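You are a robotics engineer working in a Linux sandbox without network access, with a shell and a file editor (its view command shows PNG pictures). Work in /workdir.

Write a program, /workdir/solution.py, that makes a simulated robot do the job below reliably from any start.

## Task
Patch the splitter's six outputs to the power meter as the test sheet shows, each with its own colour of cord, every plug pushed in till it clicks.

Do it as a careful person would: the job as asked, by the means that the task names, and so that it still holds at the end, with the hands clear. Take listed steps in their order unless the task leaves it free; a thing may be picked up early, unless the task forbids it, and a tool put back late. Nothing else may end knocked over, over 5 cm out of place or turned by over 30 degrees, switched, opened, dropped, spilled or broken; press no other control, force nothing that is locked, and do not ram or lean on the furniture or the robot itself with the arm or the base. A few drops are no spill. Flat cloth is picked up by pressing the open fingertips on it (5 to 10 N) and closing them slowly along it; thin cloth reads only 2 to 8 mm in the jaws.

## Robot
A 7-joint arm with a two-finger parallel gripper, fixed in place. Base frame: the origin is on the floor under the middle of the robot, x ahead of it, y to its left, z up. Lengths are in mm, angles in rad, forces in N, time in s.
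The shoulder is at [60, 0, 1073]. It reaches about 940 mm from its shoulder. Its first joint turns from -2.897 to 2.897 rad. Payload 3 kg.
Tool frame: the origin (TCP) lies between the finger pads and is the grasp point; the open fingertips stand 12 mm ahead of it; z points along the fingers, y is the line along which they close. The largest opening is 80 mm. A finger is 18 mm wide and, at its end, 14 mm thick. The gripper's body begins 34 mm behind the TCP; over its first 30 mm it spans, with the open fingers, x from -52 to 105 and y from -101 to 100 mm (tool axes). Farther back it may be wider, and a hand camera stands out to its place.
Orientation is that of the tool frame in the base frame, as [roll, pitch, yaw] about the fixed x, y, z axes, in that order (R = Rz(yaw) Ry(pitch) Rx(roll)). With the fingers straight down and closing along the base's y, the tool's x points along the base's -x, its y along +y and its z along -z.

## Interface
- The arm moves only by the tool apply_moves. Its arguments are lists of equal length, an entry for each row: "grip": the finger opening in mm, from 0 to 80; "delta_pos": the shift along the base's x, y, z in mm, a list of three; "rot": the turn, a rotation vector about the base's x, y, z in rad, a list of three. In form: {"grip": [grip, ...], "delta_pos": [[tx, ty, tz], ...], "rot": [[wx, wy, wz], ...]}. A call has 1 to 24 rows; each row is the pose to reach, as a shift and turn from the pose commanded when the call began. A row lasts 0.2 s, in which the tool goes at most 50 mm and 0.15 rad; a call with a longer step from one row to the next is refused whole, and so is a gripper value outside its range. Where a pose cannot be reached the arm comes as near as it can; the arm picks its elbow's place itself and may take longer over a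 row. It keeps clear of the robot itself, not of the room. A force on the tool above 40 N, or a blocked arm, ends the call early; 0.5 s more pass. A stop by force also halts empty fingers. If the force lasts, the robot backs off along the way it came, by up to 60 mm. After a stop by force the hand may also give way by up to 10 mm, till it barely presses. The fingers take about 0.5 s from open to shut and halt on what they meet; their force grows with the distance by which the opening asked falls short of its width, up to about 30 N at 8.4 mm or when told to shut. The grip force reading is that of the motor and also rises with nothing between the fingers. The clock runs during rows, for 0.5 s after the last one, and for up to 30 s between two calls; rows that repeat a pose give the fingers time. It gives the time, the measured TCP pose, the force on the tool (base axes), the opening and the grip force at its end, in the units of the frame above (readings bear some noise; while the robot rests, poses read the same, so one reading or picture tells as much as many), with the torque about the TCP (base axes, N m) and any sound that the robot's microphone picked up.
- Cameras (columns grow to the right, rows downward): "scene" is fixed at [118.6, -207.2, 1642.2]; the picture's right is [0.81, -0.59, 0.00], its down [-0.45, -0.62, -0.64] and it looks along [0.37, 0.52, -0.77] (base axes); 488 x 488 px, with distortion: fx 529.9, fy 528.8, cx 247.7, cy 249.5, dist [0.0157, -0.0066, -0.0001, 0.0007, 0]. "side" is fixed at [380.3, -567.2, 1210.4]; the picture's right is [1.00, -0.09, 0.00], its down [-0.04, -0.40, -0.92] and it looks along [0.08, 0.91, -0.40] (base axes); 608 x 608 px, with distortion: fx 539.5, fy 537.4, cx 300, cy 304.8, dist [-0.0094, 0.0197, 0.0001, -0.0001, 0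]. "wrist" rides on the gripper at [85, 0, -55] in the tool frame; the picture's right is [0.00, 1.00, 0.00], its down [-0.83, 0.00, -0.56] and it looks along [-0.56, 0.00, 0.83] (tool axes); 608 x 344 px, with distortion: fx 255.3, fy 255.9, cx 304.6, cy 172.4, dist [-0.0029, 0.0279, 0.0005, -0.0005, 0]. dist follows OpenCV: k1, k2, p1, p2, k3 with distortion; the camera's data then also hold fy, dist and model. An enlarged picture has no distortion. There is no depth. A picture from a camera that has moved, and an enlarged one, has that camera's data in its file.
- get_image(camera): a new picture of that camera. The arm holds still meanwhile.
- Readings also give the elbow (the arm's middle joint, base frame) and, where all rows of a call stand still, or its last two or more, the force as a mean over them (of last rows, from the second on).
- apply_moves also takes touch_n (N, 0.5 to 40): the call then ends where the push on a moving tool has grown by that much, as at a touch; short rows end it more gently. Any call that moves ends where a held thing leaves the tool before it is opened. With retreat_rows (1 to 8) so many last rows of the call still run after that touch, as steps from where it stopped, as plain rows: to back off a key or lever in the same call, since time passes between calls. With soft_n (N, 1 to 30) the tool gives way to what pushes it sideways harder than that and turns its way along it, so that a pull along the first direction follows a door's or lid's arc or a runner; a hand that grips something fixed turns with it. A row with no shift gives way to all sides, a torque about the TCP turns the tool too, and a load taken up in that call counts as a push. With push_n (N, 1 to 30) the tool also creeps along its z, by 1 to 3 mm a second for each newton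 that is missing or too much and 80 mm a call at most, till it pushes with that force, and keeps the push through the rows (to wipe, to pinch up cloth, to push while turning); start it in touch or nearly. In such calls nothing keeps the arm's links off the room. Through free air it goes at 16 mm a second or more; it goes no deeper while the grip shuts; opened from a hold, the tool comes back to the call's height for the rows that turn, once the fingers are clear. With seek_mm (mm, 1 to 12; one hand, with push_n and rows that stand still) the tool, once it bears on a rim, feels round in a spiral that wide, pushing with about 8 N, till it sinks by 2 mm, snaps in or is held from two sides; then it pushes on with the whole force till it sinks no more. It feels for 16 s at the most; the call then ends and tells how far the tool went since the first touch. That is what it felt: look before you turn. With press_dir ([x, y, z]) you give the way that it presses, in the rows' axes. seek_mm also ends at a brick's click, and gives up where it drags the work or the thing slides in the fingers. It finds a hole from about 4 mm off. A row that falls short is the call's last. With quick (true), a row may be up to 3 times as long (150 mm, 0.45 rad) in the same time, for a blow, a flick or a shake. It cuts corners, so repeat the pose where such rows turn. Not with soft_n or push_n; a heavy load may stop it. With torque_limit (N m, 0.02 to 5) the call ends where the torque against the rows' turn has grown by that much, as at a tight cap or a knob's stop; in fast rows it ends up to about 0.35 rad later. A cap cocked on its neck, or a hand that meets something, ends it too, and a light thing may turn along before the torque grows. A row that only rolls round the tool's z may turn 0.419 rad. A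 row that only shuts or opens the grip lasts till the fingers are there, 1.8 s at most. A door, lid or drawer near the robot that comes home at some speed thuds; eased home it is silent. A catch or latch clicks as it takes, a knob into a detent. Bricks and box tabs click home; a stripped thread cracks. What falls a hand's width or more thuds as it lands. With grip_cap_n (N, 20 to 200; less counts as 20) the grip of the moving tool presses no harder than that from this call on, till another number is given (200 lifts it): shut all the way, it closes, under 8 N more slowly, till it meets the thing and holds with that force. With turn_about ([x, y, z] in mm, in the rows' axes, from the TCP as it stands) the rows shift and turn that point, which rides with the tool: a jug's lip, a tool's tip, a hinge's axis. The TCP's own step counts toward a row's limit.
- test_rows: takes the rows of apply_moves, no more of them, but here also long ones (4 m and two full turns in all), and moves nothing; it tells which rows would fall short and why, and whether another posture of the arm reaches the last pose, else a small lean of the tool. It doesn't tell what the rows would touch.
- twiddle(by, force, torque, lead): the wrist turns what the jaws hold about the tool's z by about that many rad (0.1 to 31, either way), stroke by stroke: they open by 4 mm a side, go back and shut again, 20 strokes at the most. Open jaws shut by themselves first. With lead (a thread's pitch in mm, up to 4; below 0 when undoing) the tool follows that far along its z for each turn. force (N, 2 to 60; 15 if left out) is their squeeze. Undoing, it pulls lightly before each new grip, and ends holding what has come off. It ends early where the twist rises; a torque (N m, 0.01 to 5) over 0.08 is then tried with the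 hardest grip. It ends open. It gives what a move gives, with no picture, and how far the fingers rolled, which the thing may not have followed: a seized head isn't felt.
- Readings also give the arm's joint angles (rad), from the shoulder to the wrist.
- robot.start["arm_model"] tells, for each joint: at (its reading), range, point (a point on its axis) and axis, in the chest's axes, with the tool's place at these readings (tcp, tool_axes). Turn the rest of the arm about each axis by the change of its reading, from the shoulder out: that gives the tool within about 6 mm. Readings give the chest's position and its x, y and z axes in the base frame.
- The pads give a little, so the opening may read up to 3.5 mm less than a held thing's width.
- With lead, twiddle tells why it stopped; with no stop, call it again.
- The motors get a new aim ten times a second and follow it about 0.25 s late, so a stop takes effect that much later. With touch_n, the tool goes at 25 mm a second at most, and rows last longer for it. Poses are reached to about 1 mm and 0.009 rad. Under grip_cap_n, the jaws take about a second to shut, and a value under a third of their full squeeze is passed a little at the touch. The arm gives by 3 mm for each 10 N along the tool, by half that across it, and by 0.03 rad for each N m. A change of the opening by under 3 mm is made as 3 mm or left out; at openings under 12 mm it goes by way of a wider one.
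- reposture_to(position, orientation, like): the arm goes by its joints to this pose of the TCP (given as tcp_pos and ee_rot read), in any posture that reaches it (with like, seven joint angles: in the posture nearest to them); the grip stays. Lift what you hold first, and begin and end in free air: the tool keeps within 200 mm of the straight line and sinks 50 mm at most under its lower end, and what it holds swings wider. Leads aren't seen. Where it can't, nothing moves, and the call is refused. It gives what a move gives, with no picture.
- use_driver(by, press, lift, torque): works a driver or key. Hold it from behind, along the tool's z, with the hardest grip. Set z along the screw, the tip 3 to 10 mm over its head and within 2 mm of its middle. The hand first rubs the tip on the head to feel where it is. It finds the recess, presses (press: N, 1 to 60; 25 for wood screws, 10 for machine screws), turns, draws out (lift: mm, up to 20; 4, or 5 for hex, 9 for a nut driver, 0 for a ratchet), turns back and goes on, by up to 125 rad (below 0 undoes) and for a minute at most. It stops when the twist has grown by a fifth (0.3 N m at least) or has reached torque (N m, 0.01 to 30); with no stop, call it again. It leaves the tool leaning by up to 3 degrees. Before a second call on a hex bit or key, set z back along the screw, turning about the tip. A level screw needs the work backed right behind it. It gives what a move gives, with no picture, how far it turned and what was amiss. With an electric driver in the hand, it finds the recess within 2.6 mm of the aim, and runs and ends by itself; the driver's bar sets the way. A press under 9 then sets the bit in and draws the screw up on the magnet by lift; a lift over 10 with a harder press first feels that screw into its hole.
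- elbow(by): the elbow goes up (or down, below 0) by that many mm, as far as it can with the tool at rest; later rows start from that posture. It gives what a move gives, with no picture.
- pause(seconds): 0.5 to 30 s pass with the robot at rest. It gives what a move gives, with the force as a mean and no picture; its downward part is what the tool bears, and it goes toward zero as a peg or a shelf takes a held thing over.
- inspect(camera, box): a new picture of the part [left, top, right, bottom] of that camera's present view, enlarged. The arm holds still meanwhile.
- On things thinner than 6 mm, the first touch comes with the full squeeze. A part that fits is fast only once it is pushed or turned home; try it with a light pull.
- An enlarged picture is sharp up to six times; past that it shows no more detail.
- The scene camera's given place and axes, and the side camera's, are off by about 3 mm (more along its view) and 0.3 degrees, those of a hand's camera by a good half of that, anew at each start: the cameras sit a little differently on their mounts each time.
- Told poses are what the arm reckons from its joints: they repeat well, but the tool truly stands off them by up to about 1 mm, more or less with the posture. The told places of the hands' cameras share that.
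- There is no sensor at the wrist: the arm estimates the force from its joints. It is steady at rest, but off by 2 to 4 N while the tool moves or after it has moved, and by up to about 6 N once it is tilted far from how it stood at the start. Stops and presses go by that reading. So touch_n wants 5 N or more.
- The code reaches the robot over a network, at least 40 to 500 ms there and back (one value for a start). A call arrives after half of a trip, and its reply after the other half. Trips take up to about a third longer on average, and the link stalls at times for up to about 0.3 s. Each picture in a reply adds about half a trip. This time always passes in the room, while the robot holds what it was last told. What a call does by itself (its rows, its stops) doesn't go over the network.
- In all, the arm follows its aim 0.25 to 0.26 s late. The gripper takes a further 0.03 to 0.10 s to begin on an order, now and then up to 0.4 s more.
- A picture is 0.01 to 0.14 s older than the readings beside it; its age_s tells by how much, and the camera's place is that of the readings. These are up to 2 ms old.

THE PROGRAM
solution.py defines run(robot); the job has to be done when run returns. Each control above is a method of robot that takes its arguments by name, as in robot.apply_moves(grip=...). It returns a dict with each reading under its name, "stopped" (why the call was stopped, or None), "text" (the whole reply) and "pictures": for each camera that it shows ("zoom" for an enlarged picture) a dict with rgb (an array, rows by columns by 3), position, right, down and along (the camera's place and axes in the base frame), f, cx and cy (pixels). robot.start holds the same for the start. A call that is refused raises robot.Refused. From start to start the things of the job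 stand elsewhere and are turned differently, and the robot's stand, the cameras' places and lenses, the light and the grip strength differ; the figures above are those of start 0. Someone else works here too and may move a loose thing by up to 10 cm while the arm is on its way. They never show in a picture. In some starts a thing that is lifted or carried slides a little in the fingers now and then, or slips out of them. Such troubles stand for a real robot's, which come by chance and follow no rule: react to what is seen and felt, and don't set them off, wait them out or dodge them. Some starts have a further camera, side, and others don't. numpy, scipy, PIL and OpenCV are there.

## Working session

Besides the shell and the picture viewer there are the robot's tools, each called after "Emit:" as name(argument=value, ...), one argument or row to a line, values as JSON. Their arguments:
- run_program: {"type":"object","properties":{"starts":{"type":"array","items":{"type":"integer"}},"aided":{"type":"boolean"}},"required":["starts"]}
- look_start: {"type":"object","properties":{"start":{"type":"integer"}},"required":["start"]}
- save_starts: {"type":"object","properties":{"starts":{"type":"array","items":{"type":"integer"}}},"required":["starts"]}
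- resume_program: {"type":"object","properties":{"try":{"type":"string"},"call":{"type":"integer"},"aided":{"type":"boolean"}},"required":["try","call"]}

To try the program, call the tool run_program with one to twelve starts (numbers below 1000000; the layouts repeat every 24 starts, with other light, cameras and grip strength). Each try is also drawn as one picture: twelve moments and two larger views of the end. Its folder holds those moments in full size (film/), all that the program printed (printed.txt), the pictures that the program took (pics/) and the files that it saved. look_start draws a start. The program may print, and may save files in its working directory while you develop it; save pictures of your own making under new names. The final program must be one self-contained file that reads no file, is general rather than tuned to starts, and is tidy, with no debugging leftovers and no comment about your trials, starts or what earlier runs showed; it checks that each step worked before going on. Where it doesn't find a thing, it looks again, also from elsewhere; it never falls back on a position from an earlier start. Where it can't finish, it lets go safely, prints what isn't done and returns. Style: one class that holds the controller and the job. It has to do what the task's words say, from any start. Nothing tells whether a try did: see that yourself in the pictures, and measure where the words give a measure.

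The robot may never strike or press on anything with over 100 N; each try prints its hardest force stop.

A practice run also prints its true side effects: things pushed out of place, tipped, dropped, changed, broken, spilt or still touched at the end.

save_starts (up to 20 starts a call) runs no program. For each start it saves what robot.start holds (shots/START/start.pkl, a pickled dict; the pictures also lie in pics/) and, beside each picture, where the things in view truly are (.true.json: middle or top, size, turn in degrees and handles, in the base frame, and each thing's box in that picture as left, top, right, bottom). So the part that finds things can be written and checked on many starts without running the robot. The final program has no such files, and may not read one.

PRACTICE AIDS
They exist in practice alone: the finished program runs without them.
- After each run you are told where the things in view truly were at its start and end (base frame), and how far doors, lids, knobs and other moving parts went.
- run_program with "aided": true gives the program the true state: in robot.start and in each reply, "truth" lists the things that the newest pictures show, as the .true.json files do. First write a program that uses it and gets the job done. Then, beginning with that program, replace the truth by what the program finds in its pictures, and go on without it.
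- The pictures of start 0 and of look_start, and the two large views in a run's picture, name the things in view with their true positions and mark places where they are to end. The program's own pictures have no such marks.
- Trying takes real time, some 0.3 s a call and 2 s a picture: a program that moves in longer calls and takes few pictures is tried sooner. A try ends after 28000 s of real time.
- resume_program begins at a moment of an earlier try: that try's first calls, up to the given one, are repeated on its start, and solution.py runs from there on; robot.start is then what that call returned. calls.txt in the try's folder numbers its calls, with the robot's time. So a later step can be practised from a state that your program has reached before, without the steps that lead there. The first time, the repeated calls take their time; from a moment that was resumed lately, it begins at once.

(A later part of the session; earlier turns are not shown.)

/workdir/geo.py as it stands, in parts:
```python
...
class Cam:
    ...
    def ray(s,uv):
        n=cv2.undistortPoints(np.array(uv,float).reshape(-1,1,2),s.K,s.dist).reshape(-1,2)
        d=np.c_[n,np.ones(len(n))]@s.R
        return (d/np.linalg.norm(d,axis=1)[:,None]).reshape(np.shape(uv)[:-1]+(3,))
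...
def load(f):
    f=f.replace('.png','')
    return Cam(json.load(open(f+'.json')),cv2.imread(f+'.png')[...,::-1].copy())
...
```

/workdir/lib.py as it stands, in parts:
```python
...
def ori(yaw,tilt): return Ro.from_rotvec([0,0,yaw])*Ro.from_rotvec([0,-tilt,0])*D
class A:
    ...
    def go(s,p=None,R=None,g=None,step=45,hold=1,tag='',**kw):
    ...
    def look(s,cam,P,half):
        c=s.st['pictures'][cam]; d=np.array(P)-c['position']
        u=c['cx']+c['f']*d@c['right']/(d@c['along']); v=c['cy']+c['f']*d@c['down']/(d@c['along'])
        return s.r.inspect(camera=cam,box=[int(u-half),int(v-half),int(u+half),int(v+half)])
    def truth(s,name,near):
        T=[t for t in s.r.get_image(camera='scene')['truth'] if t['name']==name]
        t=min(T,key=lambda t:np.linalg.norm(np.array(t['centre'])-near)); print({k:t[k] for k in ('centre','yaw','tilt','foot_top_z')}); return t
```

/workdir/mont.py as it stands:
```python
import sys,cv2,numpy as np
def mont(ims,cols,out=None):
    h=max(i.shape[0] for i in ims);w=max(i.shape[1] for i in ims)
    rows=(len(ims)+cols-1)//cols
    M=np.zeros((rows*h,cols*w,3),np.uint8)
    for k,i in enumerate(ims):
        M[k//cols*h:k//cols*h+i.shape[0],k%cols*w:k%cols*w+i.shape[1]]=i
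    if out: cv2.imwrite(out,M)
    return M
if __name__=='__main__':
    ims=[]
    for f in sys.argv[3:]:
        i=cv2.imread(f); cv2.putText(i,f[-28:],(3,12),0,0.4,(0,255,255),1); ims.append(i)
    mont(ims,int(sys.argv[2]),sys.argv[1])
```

Emit:
run_program(
  starts=[0],
  aided=true,
)

```text
start 0: the program ran to its end; ended at 25 s after 22 calls; force stops 0; side effects: patch blue b is still touched; picture: runs/006_start0/film.png
truly, at the start (base frame, mm): blue patch cord middle [435.0, 427.0, 742.0]; blue plug middle [436.0, 725.0, 744.0], turned 0.0 degrees; blue plug middle [437.0, 129.0, 744.0], turned -180.0 degrees; orange patch cord middle [374.0, 309.0, 742.0]; orange plug middle [352.0, 603.0, 744.0], turned 2.0 degrees; orange plug middle [388.0, 18.0, 744.0], turned -173.0 degrees; green patch cord middle [562.0, 391.0, 742.0]; green plug middle [592.0, 688.0, 744.0], turned -6.0 degrees; green plug middle [533.0, 94.0, 744.0], turned 174.0 degrees; brown patch cord middle [445.0, 264.0, 743.0]; brown plug middle [331.0, 525.0, 746.0], turned 45.0 degrees; brown plug middle [477.0, -28.0, 744.0], turned -176.0 degrees; red patch cord middle [586.0, 235.0, 742.0]; red plug middle [592.0, 533.0, 744.0], turned -1.0 degrees; red plug middle [581.0, -63.0, 744.0], turned 179.0 degrees; yellow patch cord middle [346.0, 433.0, 742.0]
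truly, at the end (base frame, mm): blue patch cord middle [430.0, 432.0, 749.0]; blue plug middle [436.0, 719.0, 744.0], turned -1.0 degrees; blue plug middle [517.0, 231.0, 786.0], turned -103.0 degrees; orange patch cord middle [374.0, 310.0, 742.0]; orange plug middle [352.0, 604.0, 744.0], turned 2.0 degrees; orange plug middle [388.0, 18.0, 744.0], turned -172.0 degrees; green patch cord middle [562.0, 391.0, 742.0]; green plug middle [592.0, 688.0, 744.0], turned -6.0 degrees; green plug middle [533.0, 94.0, 744.0], turned 174.0 degrees; brown patch cord middle [445.0, 264.0, 743.0]; brown plug middle [331.0, 525.0, 746.0], turned 45.0 degrees; brown plug middle [477.0, -28.0, 744.0], turned -176.0 degrees; red patch cord middle [586.0, 235.0, 742.0]; red plug middle [592.0, 533.0, 744.0], turned -1.0 degrees; red plug middle [581.0, -63.0, 744.0], turned 179.0 degrees; yellow patch cord middle [346.0, 433.0, 742.0]
 2.6 [420.2, 379.9, 1050.2] err [ 0.2 -0.1  0.2] [ 0.02 -0.   -0.03] F [0.3, -3.1, 0.5] g 80.0 0.1 None []
 5.6 [479.6, -100.4, 999.7] err [-0.4 -0.4 -0.3] [0.02 0.   0.09] F [0.1, -1.6, 1.6] g 19.8 0.0 None []
 7.4 [479.9, -100.1, 1000.4] err [-0.1 -0.1  0.4] [ 0.09 -0.08  0.09] F [-0.6, -1.3, 2.5] g 19.8 0.1 None []
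 13.6 [436.8, 120.3, 819.6] err [-0.2  0.3 -0.4] [-0.11  0.3   0.07] F [0.2, -0.9, 2.5] g 29.8 0.1 None []
 14.8 [436.3, 125.2, 763.7] err [-0.7  0.2 -0.3] [0.12 0.02 0.12] F [0.2, -0.4, 0.1] g 23.8 0.0 None []
touch 16.7 [437.3, 125.8, 757.0] err [ 0.3 -0.2  7. ] [ 0.12 -0.09  0.16] F [-0.7, -0.9, 3.8] g 23.8 0.0 stopped in row 6: the force on the tool changed by as much as was asked; the commanded pose now lies on the row's line, as far along as the tool got ["stopped in row 6: the force on the tool changed by as much as was asked; the commanded pose now lies on the row's line, as far along as the tool got"]
 18.1 [437.1, 125.2, 757.6] err [-0.2 -0.6 -0.4] [-0.    0.11 -0.04] F [-0.1, -0.2, 1.4] g 23.8 0.1 None ['mean force: [-0.15, -0.56, 1.58]']
close 19.9 [437.1, 125.2, 757.6] err [-0.2 -0.6 -0.4] [-0.    0.11 -0.04] F [-0.3, -0.5, 1.6] g 7.6 29.7 None ['mean force: [-0.18, -0.51, 1.48]']
 21.6 [436.4, 125.8, 817.5] err [-0.9  0.  -0.5] [-0.    0.11 -0.04] F [-1.2, -2.3, 1.3] g 7.6 29.7 None []
{'centre': [436.0, 130.0, 804.0], 'yaw': -180.0, 'tilt': 90, 'foot_top_z': [800.0, 808.0]}
 24.7 [519.8, 230.1, 799.5] err [-0.2  0.1 -0.5] [-0.05 -0.1  -0.31] F [-0.7, -2.6, 2.2] g 7.6 30.4 None []
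{'centre': [517.0, 231.0, 786.0], 'yaw': -103.0, 'tilt': 90, 'foot_top_z': [782.0, 790.0]}
```

```bash
cd /workdir; python3 mont.py v/a.png 3 $(ls runs/006_start0/pics/*.png | tail -n +4 | grep -v scene)
```

```text
(no output)
```

View /workdir/v/a.png

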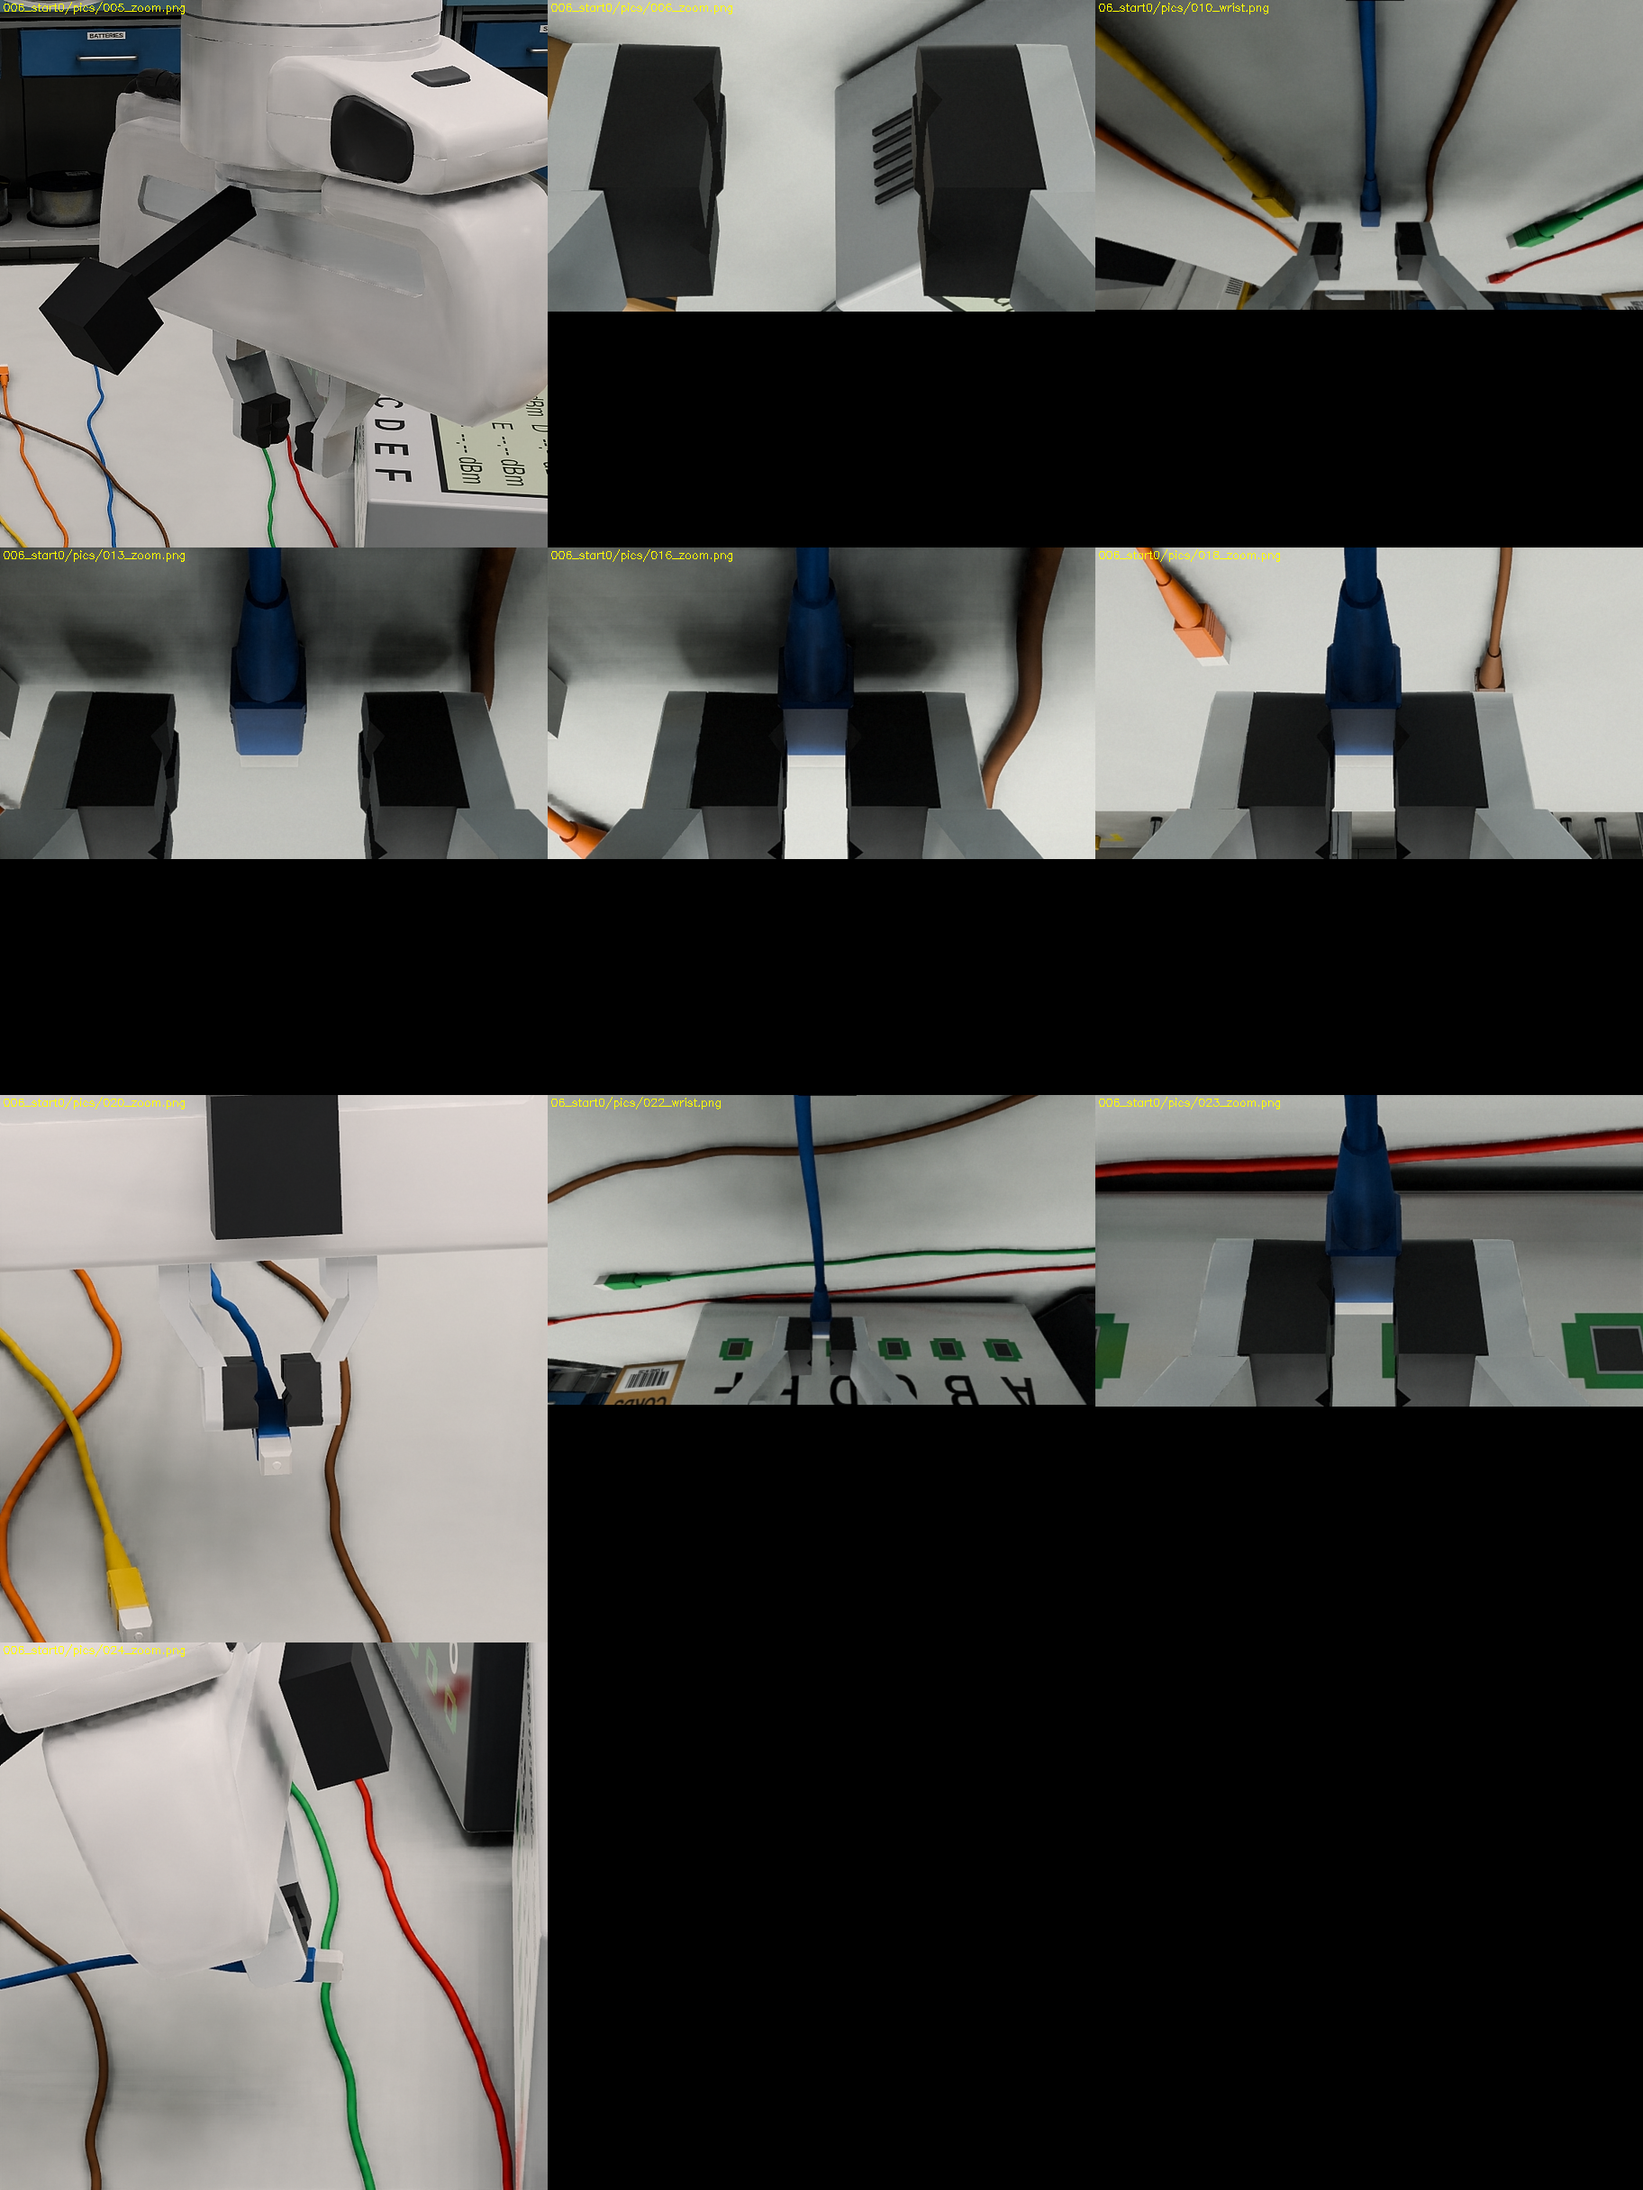

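```bash
cd /workdir; python3 - <<'E'
from geo import *
from lib import *
d='runs/006_start0/pics/'
c=load(d+'024_zoom')
R=ori(np.radians(-12.8),np.radians(20)).as_matrix(); p=np.array([519.8,230.1,799.5])
s=1824/1659
def tool(c,uv,R,p,ax,val):
    o=R.T@(c.p-p); r=R.T@c.ray(uv); return o+r*(val-o[ax])/r[ax]
for uv in [(321,1807),(391,1787),(396,1745),(283,1700),(360,1665)]:
    uv=(uv[0]*s,uv[1]*s-1824)
    print(uv,[tool(c,uv,R,p,1,y) for y in (-15,0,15)])
print('plug',[tool(c,(u*s,v*s-1824),R,p,1,-4.5) for u,v in [(347,1997),(317,2001)]])
c=load(d+'020_zoom')
R=ori(np.radians(-90),np.radians(20)).as_matrix(); p=np.array([436.4,125.8,817.5])
for uv in [(219,1251),(346,1246)]:
    uv=(uv[0]*s,uv[1]*s-1216)
    print(uv,[tool(c,uv,R,p,0,x) for x in (-52,-45)])
E
```

```text
(352.9258589511754, 162.7197106690778) [array([-28.94, -15.  , -43.82]), array([-26.11,   0.  , -37.61]), array([-23.28,  15.  , -31.4 ])]
(429.88788426763114, 140.73056057866188) [array([-50.36, -15.  , -44.09]), array([-47.93,   0.  , -37.89]), array([-45.51,  15.  , -31.68])]
(435.3851717902351, 94.55334538878856) [array([-55.71, -15.  , -56.33]), array([-53.39,   0.  , -50.35]), array([-51.06,  15.  , -44.38])]
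(311.1464737793852, 45.07775768535271) [array([-28.93, -15.  , -79.13]), array([-26.09,   0.  , -73.59]), array([-23.26,  15.  , -68.05])]
(395.80470162748645, 6.596745027124825) [array([-53.36, -15.  , -82.99]), array([-50.99,   0.  , -77.52]), array([-48.63,  15.  , -72.06])]
plug [array([-14.93,  -4.5 ,  23.09]), array([-5.75, -4.5 , 21.89])]
(240.78119349005425, 159.4213381555155) [array([-52.  , -16.46, -43.38]), array([-45.  , -16.08, -42.53])]
(380.41229656419534, 153.92405063291153) [array([-52.  ,  15.26, -43.3 ]), array([-45.  ,  15.94, -42.45])]
```

```bash
cd /workdir; cat > kin.py <<'E'
import numpy as np
from scipy.spatial.transform import Rotation as Ro
def rodr(a,t):
    K=np.array([[0,-a[2],a[1]],[a[2],0,-a[0]],[-a[1],a[0],0]]); return np.eye(3)+np.sin(t)*K+(1-np.cos(t))*K@K
class Arm:
    def __init__(s,st):
        m=st['arm_model']; s.q0=np.array(m['at']); s.rng=np.array(m['range']); c=np.array(st['chest position'])
        s.pt=np.array(m['point'])+c; s.ax=np.array(m['axis']); s.ax/=np.linalg.norm(s.ax,axis=1)[:,None]
        s.p0=np.array(m['tcp'])+c; s.R0=np.array(m['tool_axes']).T
    def fk(s,q):
        R=np.eye(3);t=np.zeros(3);P=[];A=[]
        for i in range(7):
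            P.append(R@s.pt[i]+t);A.append(R@s.ax[i])
            r=rodr(s.ax[i],q[i]-s.q0[i]); t=t+R@(s.pt[i]-r@s.pt[i]); R=R@r
        p=R@s.p0+t;P=np.array(P);A=np.array(A)
        return p,R@s.R0,np.vstack([np.cross(A,p-P).T/300,A.T]),P
    def ik(s,p,R,q,it=80):
        q=np.array(q,float); mid=s.rng.mean(1); half=(s.rng[:,1]-s.rng[:,0])/2
        for k in range(it):
            pp,RR,J,P=s.fk(q)
            e=np.r_[(p-pp)/300,Ro.from_matrix(R@RR.T).as_rotvec()]
            Ji=J.T@np.linalg.inv(J@J.T+1e-4*np.eye(6))
            u=(q-mid)/half
            dq=Ji@e-(np.eye(7)-Ji@J)@(0.3*u**7)*(k<it-10)
            q=np.clip(q+dq/max(1,np.abs(dq).max()/0.3),s.rng[:,0],s.rng[:,1])
        return q,np.linalg.norm(e),P
E
python3 - <<'E'
import pickle,json,numpy as np
from kin import *
np.set_printoptions(precision=2,suppress=True,linewidth=200)
def oriB(h,t): # plug heading h, camera ahead
    return (Ro.from_rotvec([0,0,h])*Ro.from_rotvec([0,-t,0])*Ro.from_euler('x',np.pi)).as_matrix()
print(oriB(0,0.6))
for s in [0,6,9,12,14,17,22]:
    st=pickle.load(open(f'shots/{s}/start.pkl','rb')); a=Arm(st)
    if s==0: print(a.fk([0.787,0.707,0,1.677,-0.002,0.761,0.789])[:2])
    for t in json.load(open(f'shots/{s}/pics/000_scene.true.json'))['things']:
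        if 'plug' not in t['name']: continue
        p=np.array(t['centre'])+[0,0,11]; h=np.radians(t['yaw']+90)
        az=np.arctan2(p[1],p[0]-60)
        out=[]
        for q7 in (-3,1.5):
            q,e,P=a.ik(p,oriB(h,np.radians(40)),[az,0.4,0,2,0,0.7,q7])
            out.append(f"{q} e{e:.3f} elb{P[3][2]:.0f}")
        print(s,t['centre'][:2],round(np.degrees((h-az+np.pi)%(2*np.pi)-np.pi)),' || '.join(out))
E
```

```text
[[ 0.83 -0.    0.56]
 [ 0.   -1.   -0.  ]
 [ 0.56  0.   -0.83]]
(array([539.69, 480.87, 829.92]), array([[-1.,  0., -0.],
       [ 0.,  1., -0.],
       [ 0., -0., -1.]]))
0 [436.0, 725.0] 27 [ 0.44  1.5   0.91  1.2  -1.09  0.3  -3.32] e0.000 elb1044 || [ 1.28  1.19 -0.27  1.17  1.41  0.44  1.61] e0.000 elb1116
0 [437.0, 129.0] -109 [ 1.14  0.57 -0.57  2.43 -0.44  0.68 -0.58] e0.000 elb1302 || [ 0.3   0.49  0.2   2.38 -0.93  0.93 -0.25] e0.000 elb1313
0 [352.0, 603.0] 28 [ 0.63  0.99  0.28  1.78 -1.26 -0.29 -2.7 ] e0.000 elb1179 || [ 0.41  1.11  0.9   1.81  1.16 -0.28  1.02] e0.000 elb1166
0 [388.0, 18.0] -86 [ 1.01  0.45 -0.68  2.7  -1.03  0.47 -0.33] e0.000 elb1329 || [ 1.18  0.96 -0.66  2.19  2.86 -0.5   2.08] e0.301 elb1201
0 [592.0, 688.0] 32 [ 0.48  1.73  1.18  0.67 -0.96  0.56 -3.65] e0.088 elb992 || [ 1.03  1.49 -0.37  0.65  1.2   0.63  1.9 ] e0.000 elb1021
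0 [533.0, 94.0] -107 [ 0.98  0.72 -0.59  2.18 -0.31  0.75 -0.76] e0.000 elb1266 || [ 0.17  0.62  0.2   2.12 -0.9   1.02 -0.38] e0.000 elb1283
0 [331.0, 525.0] 72 [-0.35  1.73  1.26  1.97 -1.37  0.87 -3.65] e0.393 elb999 || [0.63 0.73 0.37 2.   0.95 0.56 0.84] e0.000 elb1256
0 [477.0, -28.0] -82 [ 0.99  0.65 -0.81  2.52 -0.69  0.36 -0.7 ] e0.000 elb1289 || [ 0.88  1.02 -0.63  1.93  2.86 -0.58  2.08] e0.126 elb1182
0 [592.0, 533.0] 44 [-0.14  1.57  1.1   1.48 -1.18  0.44 -3.64] e0.000 elb1034 || [0.7  0.99 0.08 1.47 1.22 0.46 1.25] e0.000 elb1178
0 [581.0, -63.0] -84 [ 0.79  0.8  -0.73  2.2  -0.4   0.48 -0.99] e0.000 elb1248 || [ 1.59  1.73 -1.22  2.17  1.46  0.94  2.08] e2.157 elb995
6 [788.0, 129.0] 35 [-0.71  1.43  0.94  1.56 -1.26  0.25 -3.29] e0.000 elb1070 || [0.07 0.95 0.15 1.55 1.34 0.3  1.23] e0.000 elb1190
6 [368.0, -286.0] -100 [ 0.14  0.61 -0.64  2.42 -0.48  0.6  -0.67] e0.000 elb1294 || [-0.76  0.5   0.19  2.35 -1.03  0.9  -0.31] e0.000 elb1310
6 [639.0, 124.0] 30 [-0.23  0.85  0.19  2.14 -0.88 -0.49 -3.1 ] e0.000 elb1220 || [-0.75  1.14  1.02  2.19  0.71 -0.43  1.33] e0.000 elb1164
6 [196.0, -276.0] -74 [ 0.02  0.49 -0.84  2.77 -1.33  0.35 -0.18] e0.000 elb1326 || [ 0.19  0.95 -0.72  2.35  2.86 -0.33  2.08] e0.238 elb1207
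6 [907.0, 114.0] 36 [-0.43  1.73  1.25  0.84 -1.08  0.59 -3.65] e0.102 elb997 || [ 0.25  1.38 -0.32  0.82  1.25  0.64  1.72] e0.000 elb1055
6 [478.0, -300.0] -100 [ 0.18  0.77 -0.62  2.12 -0.31  0.71 -0.86] e0.000 elb1253 || [-0.64  0.66  0.19  2.05 -0.97  1.   -0.46] e0.000 elb1274
6 [673.0, 90.0] 40 [-0.91  1.22  0.82  1.95 -1.52  0.06 -3.07] e0.000 elb1128 || [-0.42  0.84  0.62  1.94  1.55  0.09  0.69] e0.000 elb1234
6 [285.0, -356.0] -73 [ 0.16  0.73 -0.91  2.56 -0.74  0.2  -0.75] e0.000 elb1274 || [ 0.02  1.01 -0.67  2.01  2.86 -0.46  2.08] e0.034 elb1187
6 [761.0, 38.0] 32 [-0.83  1.29  0.81  1.69 -1.4   0.11 -3.01] e0.000 elb1106 || [-0.22  0.91  0.36  1.68  1.45  0.14  1.05] e0.000 elb1206
6 [277.0, -307.0] -87 [ 0.05  0.55 -0.74  2.6  -0.8   0.44 -0.53] e0.000 elb1310 || [-0.92  0.42  0.15  2.54 -1.27  0.8  -0.26] e0.000 elb1329
9 [230.0, 625.0] 49 [ 0.12  1.48  1.04  1.87 -1.33  0.37 -3.57] e0.000 elb1061 || [0.88 0.82 0.43 1.88 1.22 0.29 0.95] e0.000 elb1233
9 [540.0, 118.0] -72 [ 1.3   0.82 -0.86  2.38 -0.51  0.23 -1.01] e0.000 elb1250 || [ 1.08  1.06 -0.59  1.75  2.8  -0.57  2.04] e0.000 elb1167
9 [194.0, 578.0] 62 [-0.08  1.72  1.19  2.   -1.44  0.7  -3.65] e0.180 elb999 || [0.83 0.74 0.45 2.04 1.1  0.42 0.84] e0.000 elb1256
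9 [654.0, 199.0] -59 [ 1.17  0.98 -0.79  2.02 -0.33  0.18 -1.41] e0.000 elb1199 || [ 1.7   1.73 -1.23  1.92  1.53  0.69  2.08] e1.647 elb997
9 [197.0, 783.0] 53 [ 0.56  1.73  1.39  1.19 -1.23  0.74 -3.65] e0.302 elb1009 || [ 1.36  1.14 -0.05  1.19  1.09  0.69  1.34] e0.000 elb1130
9 [606.0, 349.0] -80 [ 1.27  0.98 -0.63  1.77 -0.32  0.6  -1.19] e0.000 elb1195 || [ 1.96  1.73 -1.41  1.81  1.37  0.89  2.08] e2.132 elb1011
9 [120.0, 701.0] 50 [ 0.39  1.61  1.15  1.66 -1.28  0.5  -3.65] e0.034 elb1028 || [1.23 0.89 0.25 1.68 1.14 0.42 1.11] e0.000 elb1209
9 [549.0, 289.0] -75 [ 1.42  0.87 -0.75  2.12 -0.41  0.38 -1.12] e0.000 elb1231 || [ 2.11  1.73 -1.24  2.07  1.47  0.84  2.08] e1.969 elb997
9 [278.0, 671.0] 62 [ 0.13  1.73  1.33  1.59 -1.31  0.78 -3.65] e0.307 elb1004 || [1.01 0.92 0.2  1.61 0.99 0.6  1.08] e0.000 elb1200
9 [690.0, 240.0] -67 [ 1.07  1.02 -0.68  1.77 -0.33  0.42 -1.35] e0.000 elb1184 || [ 1.67  1.73 -1.38  1.74  1.42  0.78  2.08] e1.891 elb1008
12 [56.0, 785.0] 42 [ 0.74  1.61  1.12  1.33 -1.14  0.47 -3.65] e0.007 elb1025 || [ 1.57  1.07 -0.02  1.32  1.22  0.5   1.37] e0.000 elb1151
12 [453.0, 340.0] -89 [ 1.54  0.76 -0.65  2.18 -0.46  0.56 -0.89] e0.000 elb1257 || [ 0.71  0.63  0.16  2.11 -1.12  0.91 -0.51] e0.000 elb1280
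12 [58.0, 503.0] 53 [ 0.18  1.25  0.9   2.29 -1.52  0.17 -3.44] e0.000 elb1123 || [0.81 0.68 0.69 2.29 1.56 0.22 0.44] e0.000 elb1279
12 [534.0, 149.0] -56 [ 1.47  0.95 -0.95  2.46 -0.34 -0.07 -1.3 ] e0.000 elb1218 || [ 1.28  1.03 -0.68  1.92  2.74 -0.33  1.95] e0.000 elb1179
12 [89.0, 832.0] 51 [ 0.87  1.73  1.45  0.93 -1.16  0.78 -3.65] e0.401 elb1013 || [ 1.54  1.3  -0.14  0.9   1.08  0.77  1.49] e0.000 elb1077
12 [536.0, 438.0] -84 [ 1.41  0.97 -0.6   1.74 -0.33  0.67 -1.14] e0.000 elb1195 || [ 2.14  1.73 -1.44  1.8   1.35  0.93  2.08] e2.209 elb1013
12 [147.0, 574.0] 48 [ 0.17  1.32  0.93  2.08 -1.46  0.2  -3.37] e0.000 elb1105 || [0.78 0.77 0.63 2.08 1.44 0.17 0.67] e0.000 elb1252
12 [513.0, 112.0] -64 [ 1.43  0.87 -0.96  2.5  -0.55  0.04 -1.03] e0.000 elb1239 || [ 1.24  1.02 -0.67  1.95  2.8  -0.4   2.02] e0.000 elb1182
12 [243.0, 645.0] 63 [ 0.06  1.73  1.29  1.73 -1.35  0.77 -3.65] e0.274 elb1001 || [0.97 0.85 0.28 1.75 1.   0.55 1.01] e0.000 elb1221
12 [588.0, 161.0] -74 [ 1.22  0.86 -0.78  2.18 -0.41  0.34 -1.11] e0.000 elb1234 || [ 1.91  1.73 -1.21  2.12  1.49  0.83  2.08] e1.947 elb995
14 [727.0, -483.0] 32 [-1.29  1.57  1.01  1.14 -1.06  0.38 -3.5 ] e0.000 elb1029 || [-0.46  1.22 -0.27  1.12  1.36  0.52  1.59] e0.000 elb1108
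14 [133.0, -439.0] -103 [-0.56  0.65 -0.62  2.32 -0.4   0.66 -0.71] e0.000 elb1283 || [-1.37  0.54  0.14  2.27 -0.95  0.93 -0.36] e0.000 elb1301
14 [675.0, -342.0] 29 [-1.33  1.24  0.73  1.67 -1.44  0.06 -2.87] e0.000 elb1118 || [-0.78  0.92  0.37  1.66  1.5   0.1   1.03] e0.000 elb1203
14 [79.0, -344.0] -93 [-0.6   0.48 -0.64  2.64 -0.83  0.52 -0.42] e0.000 elb1324 || [-1.42  0.39  0.11  2.6  -1.18  0.79 -0.2 ] e0.000 elb1335
14 [618.0, -568.0] 54 [-1.63  1.73  1.4   1.18 -1.22  0.75 -3.65] e0.321 elb1009 || [-0.82  1.15 -0.06  1.17  1.1   0.71  1.33] e0.000 elb1128
14 [28.0, -656.0] -79 [-0.93  1.   -0.64  1.74 -0.3   0.61 -1.21] e0.000 elb1189 || [-0.25  1.73 -1.43  1.78  1.36  0.89  2.08] e2.130 elb1012
14 [586.0, -426.0] 32 [-1.56  1.21  0.74  1.76 -1.49  0.03 -2.88] e0.000 elb1127 || [-1.07  0.9   0.49  1.75  1.53  0.07  0.89] e0.000 elb1213
14 [-4.0, -359.0] -86 [-0.74  0.54 -0.75  2.63 -0.87  0.43 -0.48] e0.000 elb1314 || [-0.71  0.98 -0.65  2.08  2.86 -0.55  2.08] e0.241 elb1193
14 [548.0, -499.0] 47 [-1.86  1.52  1.06  1.7  -1.25  0.39 -3.59] e0.000 elb1050 || [-1.06  0.88  0.28  1.71  1.21  0.36  1.09] e0.000 elb1212
14 [-49.0, -512.0] -77 [-0.81  0.83 -0.79  2.25 -0.43  0.36 -1.04] e0.000 elb1245 || [-0.1   1.73 -1.19  2.19  1.5   0.87  2.08] e2.001 elb993
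17 [606.0, 469.0] 50 [-0.36  1.67  1.2   1.59 -1.3   0.56 -3.65] e0.069 elb1014 || [0.51 0.93 0.19 1.6  1.14 0.47 1.14] e0.000 elb1198
17 [617.0, -128.0] -76 [ 0.65  0.88 -0.75  2.1  -0.37  0.41 -1.14] e0.000 elb1227 || [ 1.35  1.73 -1.25  2.05  1.46  0.84  2.08] e2.007 elb998
17 [510.0, 345.0] 53 [-0.69  1.4   0.99  2.12 -1.42  0.31 -3.54] e0.000 elb1084 || [0.02 0.74 0.6  2.13 1.35 0.24 0.69] e0.000 elb1260
17 [510.0, -251.0] -61 [ 0.59  0.92 -0.91  2.38 -0.4   0.04 -1.23] e0.000 elb1225 || [ 0.37  1.05 -0.62  1.79  2.73 -0.44  1.97] e0.000 elb1171
17 [704.0, 517.0] 50 [-0.03  1.73  1.42  0.99 -1.18  0.75 -3.65] e0.352 elb1011 || [ 0.7   1.27 -0.15  0.97  1.12  0.74  1.46] e0.000 elb1090
17 [688.0, -79.0] -84 [ 0.59  0.96 -0.64  1.8  -0.3   0.64 -1.15] e0.000 elb1200 || [ 1.32  1.73 -1.41  1.84  1.36  0.92  2.08] e2.208 elb1010
17 [589.0, 370.0] 54 [-0.63  1.59  1.13  1.86 -1.35  0.51 -3.65] e0.049 elb1032 || [0.2  0.81 0.4  1.88 1.15 0.37 0.95] e0.000 elb1235
17 [578.0, -227.0] -67 [ 0.54  0.91 -0.81  2.18 -0.38  0.24 -1.22] e0.000 elb1223 || [ 1.14  1.73 -1.2   2.09  1.52  0.77  2.08] e1.806 elb995
17 [648.0, 386.0] 61 [-0.56  1.73  1.32  1.61 -1.32  0.76 -3.65] e0.275 elb1003 || [0.33 0.91 0.2  1.63 1.01 0.58 1.08] e0.000 elb1203
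17 [686.0, -209.0] -68 [ 0.41  1.   -0.7   1.83 -0.32  0.41 -1.34] e0.000 elb1190 || [ 1.02  1.73 -1.35  1.79  1.43  0.78  2.08] e1.891 elb1006
22 [872.0, 169.0] 35 [-0.46  1.62  1.08  1.08 -1.03  0.45 -3.62] e0.000 elb1018 || [ 0.34  1.24 -0.26  1.06  1.32  0.57  1.58] e0.000 elb1099
22 [462.0, -262.0] -101 [ 0.26  0.71 -0.63  2.23 -0.36  0.67 -0.79] e0.000 elb1268 || [-0.59  0.6   0.19  2.17 -0.98  0.97 -0.4 ] e0.000 elb1288
22 [591.0, 110.0] 32 [-0.27  0.8   0.19  2.31 -0.83 -0.57 -3.25] e0.000 elb1234 || [-0.88  1.14  1.04  2.37  0.59 -0.48  1.37] e0.000 elb1166
22 [160.0, -302.0] -64 [ 0.18  0.79 -1.1   2.74 -1.49  0.01 -0.05] e0.000 elb1269 || [-2.6   1.73  1.08  3.04  0.34 -0.58  2.08] e2.119 elb985
22 [796.0, 34.0] 51 [-0.99  1.73  1.27  1.51 -1.32  0.64 -3.65] e0.119 elb999 || [-0.11  0.96  0.13  1.52  1.12  0.52  1.18] e0.000 elb1186
22 [442.0, -446.0] -77 [-0.02  0.9  -0.73  2.04 -0.35  0.44 -1.16] e0.000 elb1221 || [ 0.68  1.73 -1.27  2.01  1.44  0.85  2.08] e2.029 elb1000
22 [800.0, 137.0] 44 [-0.75  1.57  1.09  1.48 -1.18  0.43 -3.62] e0.000 elb1036 || [0.1  0.99 0.08 1.48 1.22 0.45 1.25] e0.000 elb1178
22 [453.0, -337.0] -85 [ 0.2   0.79 -0.72  2.21 -0.41  0.49 -0.97] e0.000 elb1251 || [ 1.02  1.73 -1.21  2.19  1.46  0.95  2.08] e2.182 elb995
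22 [768.0, 84.0] 29 [-0.71  1.27  0.77  1.65 -1.41  0.09 -2.93] e0.000 elb1111 || [-0.1   0.92  0.31  1.64  1.47  0.13  1.1 ] e0.000 elb1202
22 [363.0, -336.0] -87 [ 0.14  0.69 -0.75  2.4  -0.53  0.45 -0.8 ] e0.000 elb1278 || [-0.82  0.52  0.15  2.32 -1.2   0.84 -0.4 ] e0.000 elb1307
```

```bash
cd /workdir; cat >> lib.py <<'E'
def oriB(h,t): return Ro.from_rotvec([0,0,h])*Ro.from_rotvec([0,-t,0])*Ro.from_euler('x',np.pi)
E
cat > exp.py <<'E'
def run(robot):
    a=A(robot)
    a.go([420,380,1050],D)
    T=np.radians(35)
    a.go([437,130,900],ori(np.pi/2,0))
    print(a.last['joint angles'])
    a.go([437,130,830],oriB(-np.pi/2,T),30)
    print(a.last['joint angles'])
    robot.get_image(camera='wrist')
    a.go([436.5,130,765],g=20)
    robot.get_image(camera='wrist')
    a.go([436.5,130,750],step=2,touch_n=5,tag='touch')
    a.go(a.p+[0,0,0.5],hold=3)
    robot.inspect(camera='wrist',box=[254,170,356,270])
    a.go(g=0,hold=4,tag='close')
    robot.inspect(camera='wrist',box=[254,170,356,270])
    a.truth('blue plug',a.p)
    z0=a.last['tcp_pos'][2]
    a.go(a.p+[0,0,60],step=15)
    a.truth('blue plug',a.p)
    h=np.radians(-12.8); n=np.array([np.cos(h),np.sin(h),0]); S=np.array([606.9,263.9,z0+39.8])
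    a.go(S-n*115,oriB(h,T),step=20)
    print(a.last['joint angles'])
    robot.get_image(camera='wrist')
    robot.inspect(camera='wrist',box=[254,170,356,270])
    a.look('side',a.p,50)
    a.truth('blue plug',a.p)
    a.go(S-n*34,step=20)
    robot.get_image(camera='wrist')
    a.look('side',a.p,50)
    a.truth('blue plug',a.p)
    for k in range(30,10,-1):
        r=a.go(S-n*k,hold=2,tag=str(k))
        if np.dot(r['force'],n)<-25 or r['stopped']: break
    robot.get_image(camera='wrist')
    a.look('side',a.p,50)
    a.truth('blue plug',a.p)
E
cat lib.py exp.py > solution.py
```

```text
(no output)
```

Emit:
run_program(
  starts=[0],
  aided=true,
)

```text
start 0: the program ran to its end; ended at 41 s after 43 calls; force stops 0; side effects: patch blue b is still touched; picture: runs/007_start0/film.png
truly, at the start (base frame, mm): blue patch cord middle [435.0, 427.0, 742.0]; blue plug middle [436.0, 725.0, 744.0], turned 0.0 degrees; blue plug middle [437.0, 129.0, 744.0], turned -180.0 degrees; orange patch cord middle [374.0, 309.0, 742.0]; orange plug middle [352.0, 603.0, 744.0], turned 2.0 degrees; orange plug middle [388.0, 18.0, 744.0], turned -173.0 degrees; green patch cord middle [562.0, 391.0, 742.0]; green plug middle [592.0, 688.0, 744.0], turned -6.0 degrees; green plug middle [533.0, 94.0, 744.0], turned 174.0 degrees; brown patch cord middle [445.0, 264.0, 743.0]; brown plug middle [331.0, 525.0, 746.0], turned 45.0 degrees; brown plug middle [477.0, -28.0, 744.0], turned -176.0 degrees; red patch cord middle [586.0, 235.0, 742.0]; red plug middle [592.0, 533.0, 744.0], turned -1.0 degrees; red plug middle [581.0, -63.0, 744.0], turned 179.0 degrees; yellow patch cord middle [346.0, 433.0, 742.0]
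truly, at the end (base frame, mm): blue patch cord middle [452.0, 446.0, 748.0]; blue plug middle [437.0, 723.0, 744.0], turned 8.0 degrees; blue plug middle [583.0, 270.0, 783.0], turned -103.0 degrees; orange patch cord middle [373.0, 310.0, 742.0]; orange plug middle [352.0, 605.0, 744.0], turned 2.0 degrees; orange plug middle [388.0, 17.0, 744.0], turned -172.0 degrees; green patch cord middle [562.0, 391.0, 742.0]; green plug middle [592.0, 688.0, 744.0], turned -6.0 degrees; green plug middle [533.0, 94.0, 744.0], turned 174.0 degrees; brown patch cord middle [445.0, 264.0, 743.0]; brown plug middle [331.0, 525.0, 746.0], turned 45.0 degrees; brown plug middle [477.0, -28.0, 744.0], turned -176.0 degrees; red patch cord middle [586.0, 235.0, 742.0]; red plug middle [592.0, 533.0, 744.0], turned -1.0 degrees; red plug middle [581.0, -63.0, 744.0], turned 179.0 degrees; yellow patch cord middle [346.0, 433.0, 742.0]
 g 8.0 30.0 None ['mean force: [-1.12, -1.6, 1.72]']
29 23.6 [577.5, 269.7, 795.3] err [-1.12 -0.62  0.1 ] [-0.14 -0.27 -0.37] F [-1.0, -1.5, 1.5] g 8.0 30.0 None ['mean force: [-0.84, -1.42, 1.5]']
28 24.8 [579.2, 270.1, 795.4] err [-0.4 -0.   0.2] [-0.14 -0.27 -0.37] F [-0.3, -1.7, 1.9] g 8.0 30.2 None ['mean force: [-0.4, -1.42, 1.86]']
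27 25.9 [580.0, 269.2, 795.0] err [-0.57 -0.68 -0.2 ] [-0.14 -0.27 -0.37] F [-0.2, -1.5, 2.1] g 8.0 30.3 None ['mean force: [-0.08, -1.4, 1.97]']
26 27.1 [580.7, 269.7, 795.2] err [-0.85  0.04  0.  ] [-0.14 -0.27 -0.37] F [0.0, -1.5, 1.7] g 8.0 30.1 None ['mean force: [-0.34, -1.33, 1.67]']
25 28.3 [580.7, 269.7, 795.3] err [-1.82  0.26  0.1 ] [-0.01 -0.18 -0.19] F [-2.1, -0.3, 1.7] g 8.0 29.7 None ['mean force: [-2.06, -0.52, 1.86]']
24 29.4 [580.8, 269.8, 795.3] err [-2.7   0.58  0.1 ] [-0.1  -0.1  -0.37] F [-5.8, -1.5, 2.4] g 8.0 30.2 None ['mean force: [-5.76, -1.43, 2.29]']
23 30.6 [580.8, 269.7, 795.4] err [-3.67  0.7   0.2 ] [-0.05  0.12 -0.14] F [-7.7, -1.8, 2.5] g 8.0 29.9 None ['mean force: [-7.74, -1.62, 2.6]']
22 31.8 [580.8, 269.7, 795.4] err [-4.65  0.93  0.2 ] [-0.02  0.23 -0.09] F [-9.3, -1.3, 2.6] g 8.0 30.1 None ['mean force: [-9.46, -1.33, 2.68]']
21 33.0 [580.9, 270.1, 795.3] err [-5.52  1.55  0.1 ] [-0.02  0.23 -0.09] F [-12.7, -1.7, 3.0] g 8.0 30.0 None ['mean force: [-12.65, -1.83, 2.95]']
20 34.1 [580.9, 270.1, 795.3] err [-6.5   1.77  0.1 ] [-0.01  0.29 -0.09] F [-14.9, -1.9, 3.5] g 8.0 29.9 None ['mean force: [-14.95, -2.08, 3.53]']
19 35.3 [580.9, 270.1, 795.3] err [-7.47  1.99  0.1 ] [-0.01  0.29 -0.09] F [-16.6, -1.5, 3.7] g 8.0 30.3 None ['mean force: [-16.59, -1.47, 3.7]']
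18 36.5 [581.2, 270.5, 795.3] err [-8.15  2.61  0.1 ] [-0.08  0.42 -0.04] F [-19.6, -2.1, 3.7] g 8.0 29.7 None ['mean force: [-19.67, -1.96, 3.87]']
17 37.7 [581.3, 270.5, 795.2] err [-9.02  2.83  0.  ] [-0.05  0.53  0.08] F [-22.2, -2.0, 4.3] g 8.0 30.0 None ['mean force: [-22.1, -2.01, 4.4]']
16 38.8 [581.4, 270.4, 794.8] err [-9.9   2.96 -0.4 ] [-0.05  0.53  0.08] F [-23.8, -1.4, 4.2] g 8.0 30.2 None ['mean force: [-23.57, -1.54, 4.15]']
15 40.0 [582.5, 270.7, 794.5] err [-9.77  3.48 -0.7 ] [-0.03  0.64  0.08] F [-24.3, -0.4, 2.0] g 8.0 30.0 None ['mean force: [-23.63, -0.6, 2.06]']
14 41.1 [582.5, 270.7, 794.5] err [-10.75   3.7   -0.7 ] [-0.    0.76  0.08] F [-26.4, 0.3, 2.5] g 8.0 29.7 None ['mean force: [-26.4, 0.17, 2.71]']
{'centre': [583.0, 270.0, 783.0], 'yaw': -103.0, 'tilt': 92, 'foot_top_z': [778.0, 788.0]}
```

```bash
cd /workdir; head -24 runs/007_start0/printed.txt | cut -c1-220; python3 - <<'E'
import glob,cv2
from mont import mont
fs=[f for f in sorted(glob.glob('runs/007_start0/pics/*.png'))[3:] if 'scene' not in f]
ims=[cv2.imread(f) for f in fs]
ims=[i[132:476] if i.shape[0]>400 else i for i in ims]
for i,f in zip(ims,fs): cv2.putText(i,f[-14:],(3,12),0,0.4,(0,255,255),1)
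mont(ims,3,'v/a.png')
E
```

```text
 2.6 [420.1, 379.9, 1049.8] err [ 0.1 -0.1 -0.2] [ 0.02 -0.   -0.03] F [0.1, -3.2, 0.6] g 80.0 0.1 None []
 5.8 [436.5, 129.9, 900.2] err [-0.5 -0.1  0.2] [0.23 0.21 0.1 ] F [-0.6, -1.5, 1.8] g 80.0 0.1 None []
[0.887, -0.138, -0.581, 2.726, -0.14, 0.538, -1.141]
 7.5 [437.1, 130.2, 830.4] err [0.1 0.2 0.4] [0.05 0.03 0.08] F [-0.1, -0.6, 1.3] g 29.8 0.1 None []
[0.955, 0.25, -0.44, 2.506, -0.59, 0.82, -0.564]
 8.8 [436.8, 130.4, 765.0] err [0.3 0.4 0. ] [0.05 0.03 0.08] F [1.3, -1.2, 2.2] g 19.8 0.1 None []
touch 10.9 [437.2, 130.5, 755.4] err [0.7 0.5 5.4] [0.05 0.03 0.08] F [0.6, -1.3, 2.9] g 19.8 0.1 stopped in row 8: the force on the tool changed by as much as was asked; the commanded pose now lies on the row's line, as
 12.3 [437.2, 130.5, 755.4] err [ 0.   0.  -0.5] [0. 0. 0.] F [0.6, -1.5, 2.5] g 19.8 0.1 None ['mean force: [0.65, -1.43, 2.47]']
close 14.2 [436.8, 130.1, 755.4] err [-0.4 -0.4 -0.5] [0. 0. 0.] F [0.6, -1.8, 1.9] g 8.0 30.1 None ['mean force: [0.75, -1.75, 2.05]']
{'centre': [437.0, 129.0, 744.0], 'yaw': -180.0, 'tilt': 90, 'foot_top_z': [740.0, 748.0]}
 15.9 [435.9, 129.9, 816.0] err [-1.3 -0.6  0.1] [0. 0. 0.] F [0.6, -0.8, 1.9] g 8.0 29.9 None []
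{'centre': [436.0, 129.0, 805.0], 'yaw': -180.0, 'tilt': 90, 'foot_top_z': [801.0, 809.0]}
 18.8 [494.0, 288.9, 794.8] err [-0.76 -0.48 -0.4 ] [-0.11 -0.16 -0.26] F [-0.4, -2.6, 1.4] g 8.0 29.7 None []
[1.096, 0.499, -0.506, 2.3, -1.555, 0.243, -0.717]
{'centre': [495.0, 289.0, 784.0], 'yaw': -103.0, 'tilt': 90, 'foot_top_z': [779.0, 788.0]}
 21.0 [573.1, 270.9, 795.4] err [-0.64 -0.53  0.2 ] [-0.04 -0.29 -0.3 ] F [-1.1, -1.6, 1.9] g 8.0 30.0 None []
{'centre': [574.0, 271.0, 784.0], 'yaw': -103.0, 'tilt': 90, 'foot_top_z': [780.0, 788.0]}
30 22.4 [577.1, 270.4, 795.3] err [-0.55 -0.15  0.1 ] [-0.14 -0.27 -0.37] F [-1.1, -1.7, 1.6] g 8.0 30.0 None ['mean force: [-1.12, -1.6, 1.72]']
29 23.6 [577.5, 269.7, 795.3] err [-1.12 -0.62  0.1 ] [-0.14 -0.27 -0.37] F [-1.0, -1.5, 1.5] g 8.0 30.0 None ['mean force: [-0.84, -1.42, 1.5]']
28 24.8 [579.2, 270.1, 795.4] err [-0.4 -0.   0.2] [-0.14 -0.27 -0.37] F [-0.3, -1.7, 1.9] g 8.0 30.2 None ['mean force: [-0.4, -1.42, 1.86]']
27 25.9 [580.0, 269.2, 795.0] err [-0.57 -0.68 -0.2 ] [-0.14 -0.27 -0.37] F [-0.2, -1.5, 2.1] g 8.0 30.3 None ['mean force: [-0.08, -1.4, 1.97]']
26 27.1 [580.7, 269.7, 795.2] err [-0.85  0.04  0.  ] [-0.14 -0.27 -0.37] F [0.0, -1.5, 1.7] g 8.0 30.1 None ['mean force: [-0.34, -1.33, 1.67]']
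25 28.3 [580.7, 269.7, 795.3] err [-1.82  0.26  0.1 ] [-0.01 -0.18 -0.19] F [-2.1, -0.3, 1.7] g 8.0 29.7 None ['mean force: [-2.06, -0.52, 1.86]']
24 29.4 [580.8, 269.8, 795.3] err [-2.7   0.58  0.1 ] [-0.1  -0.1  -0.37] F [-5.8, -1.5, 2.4] g 8.0 30.2 None ['mean force: [-5.76, -1.43, 2.29]']
```

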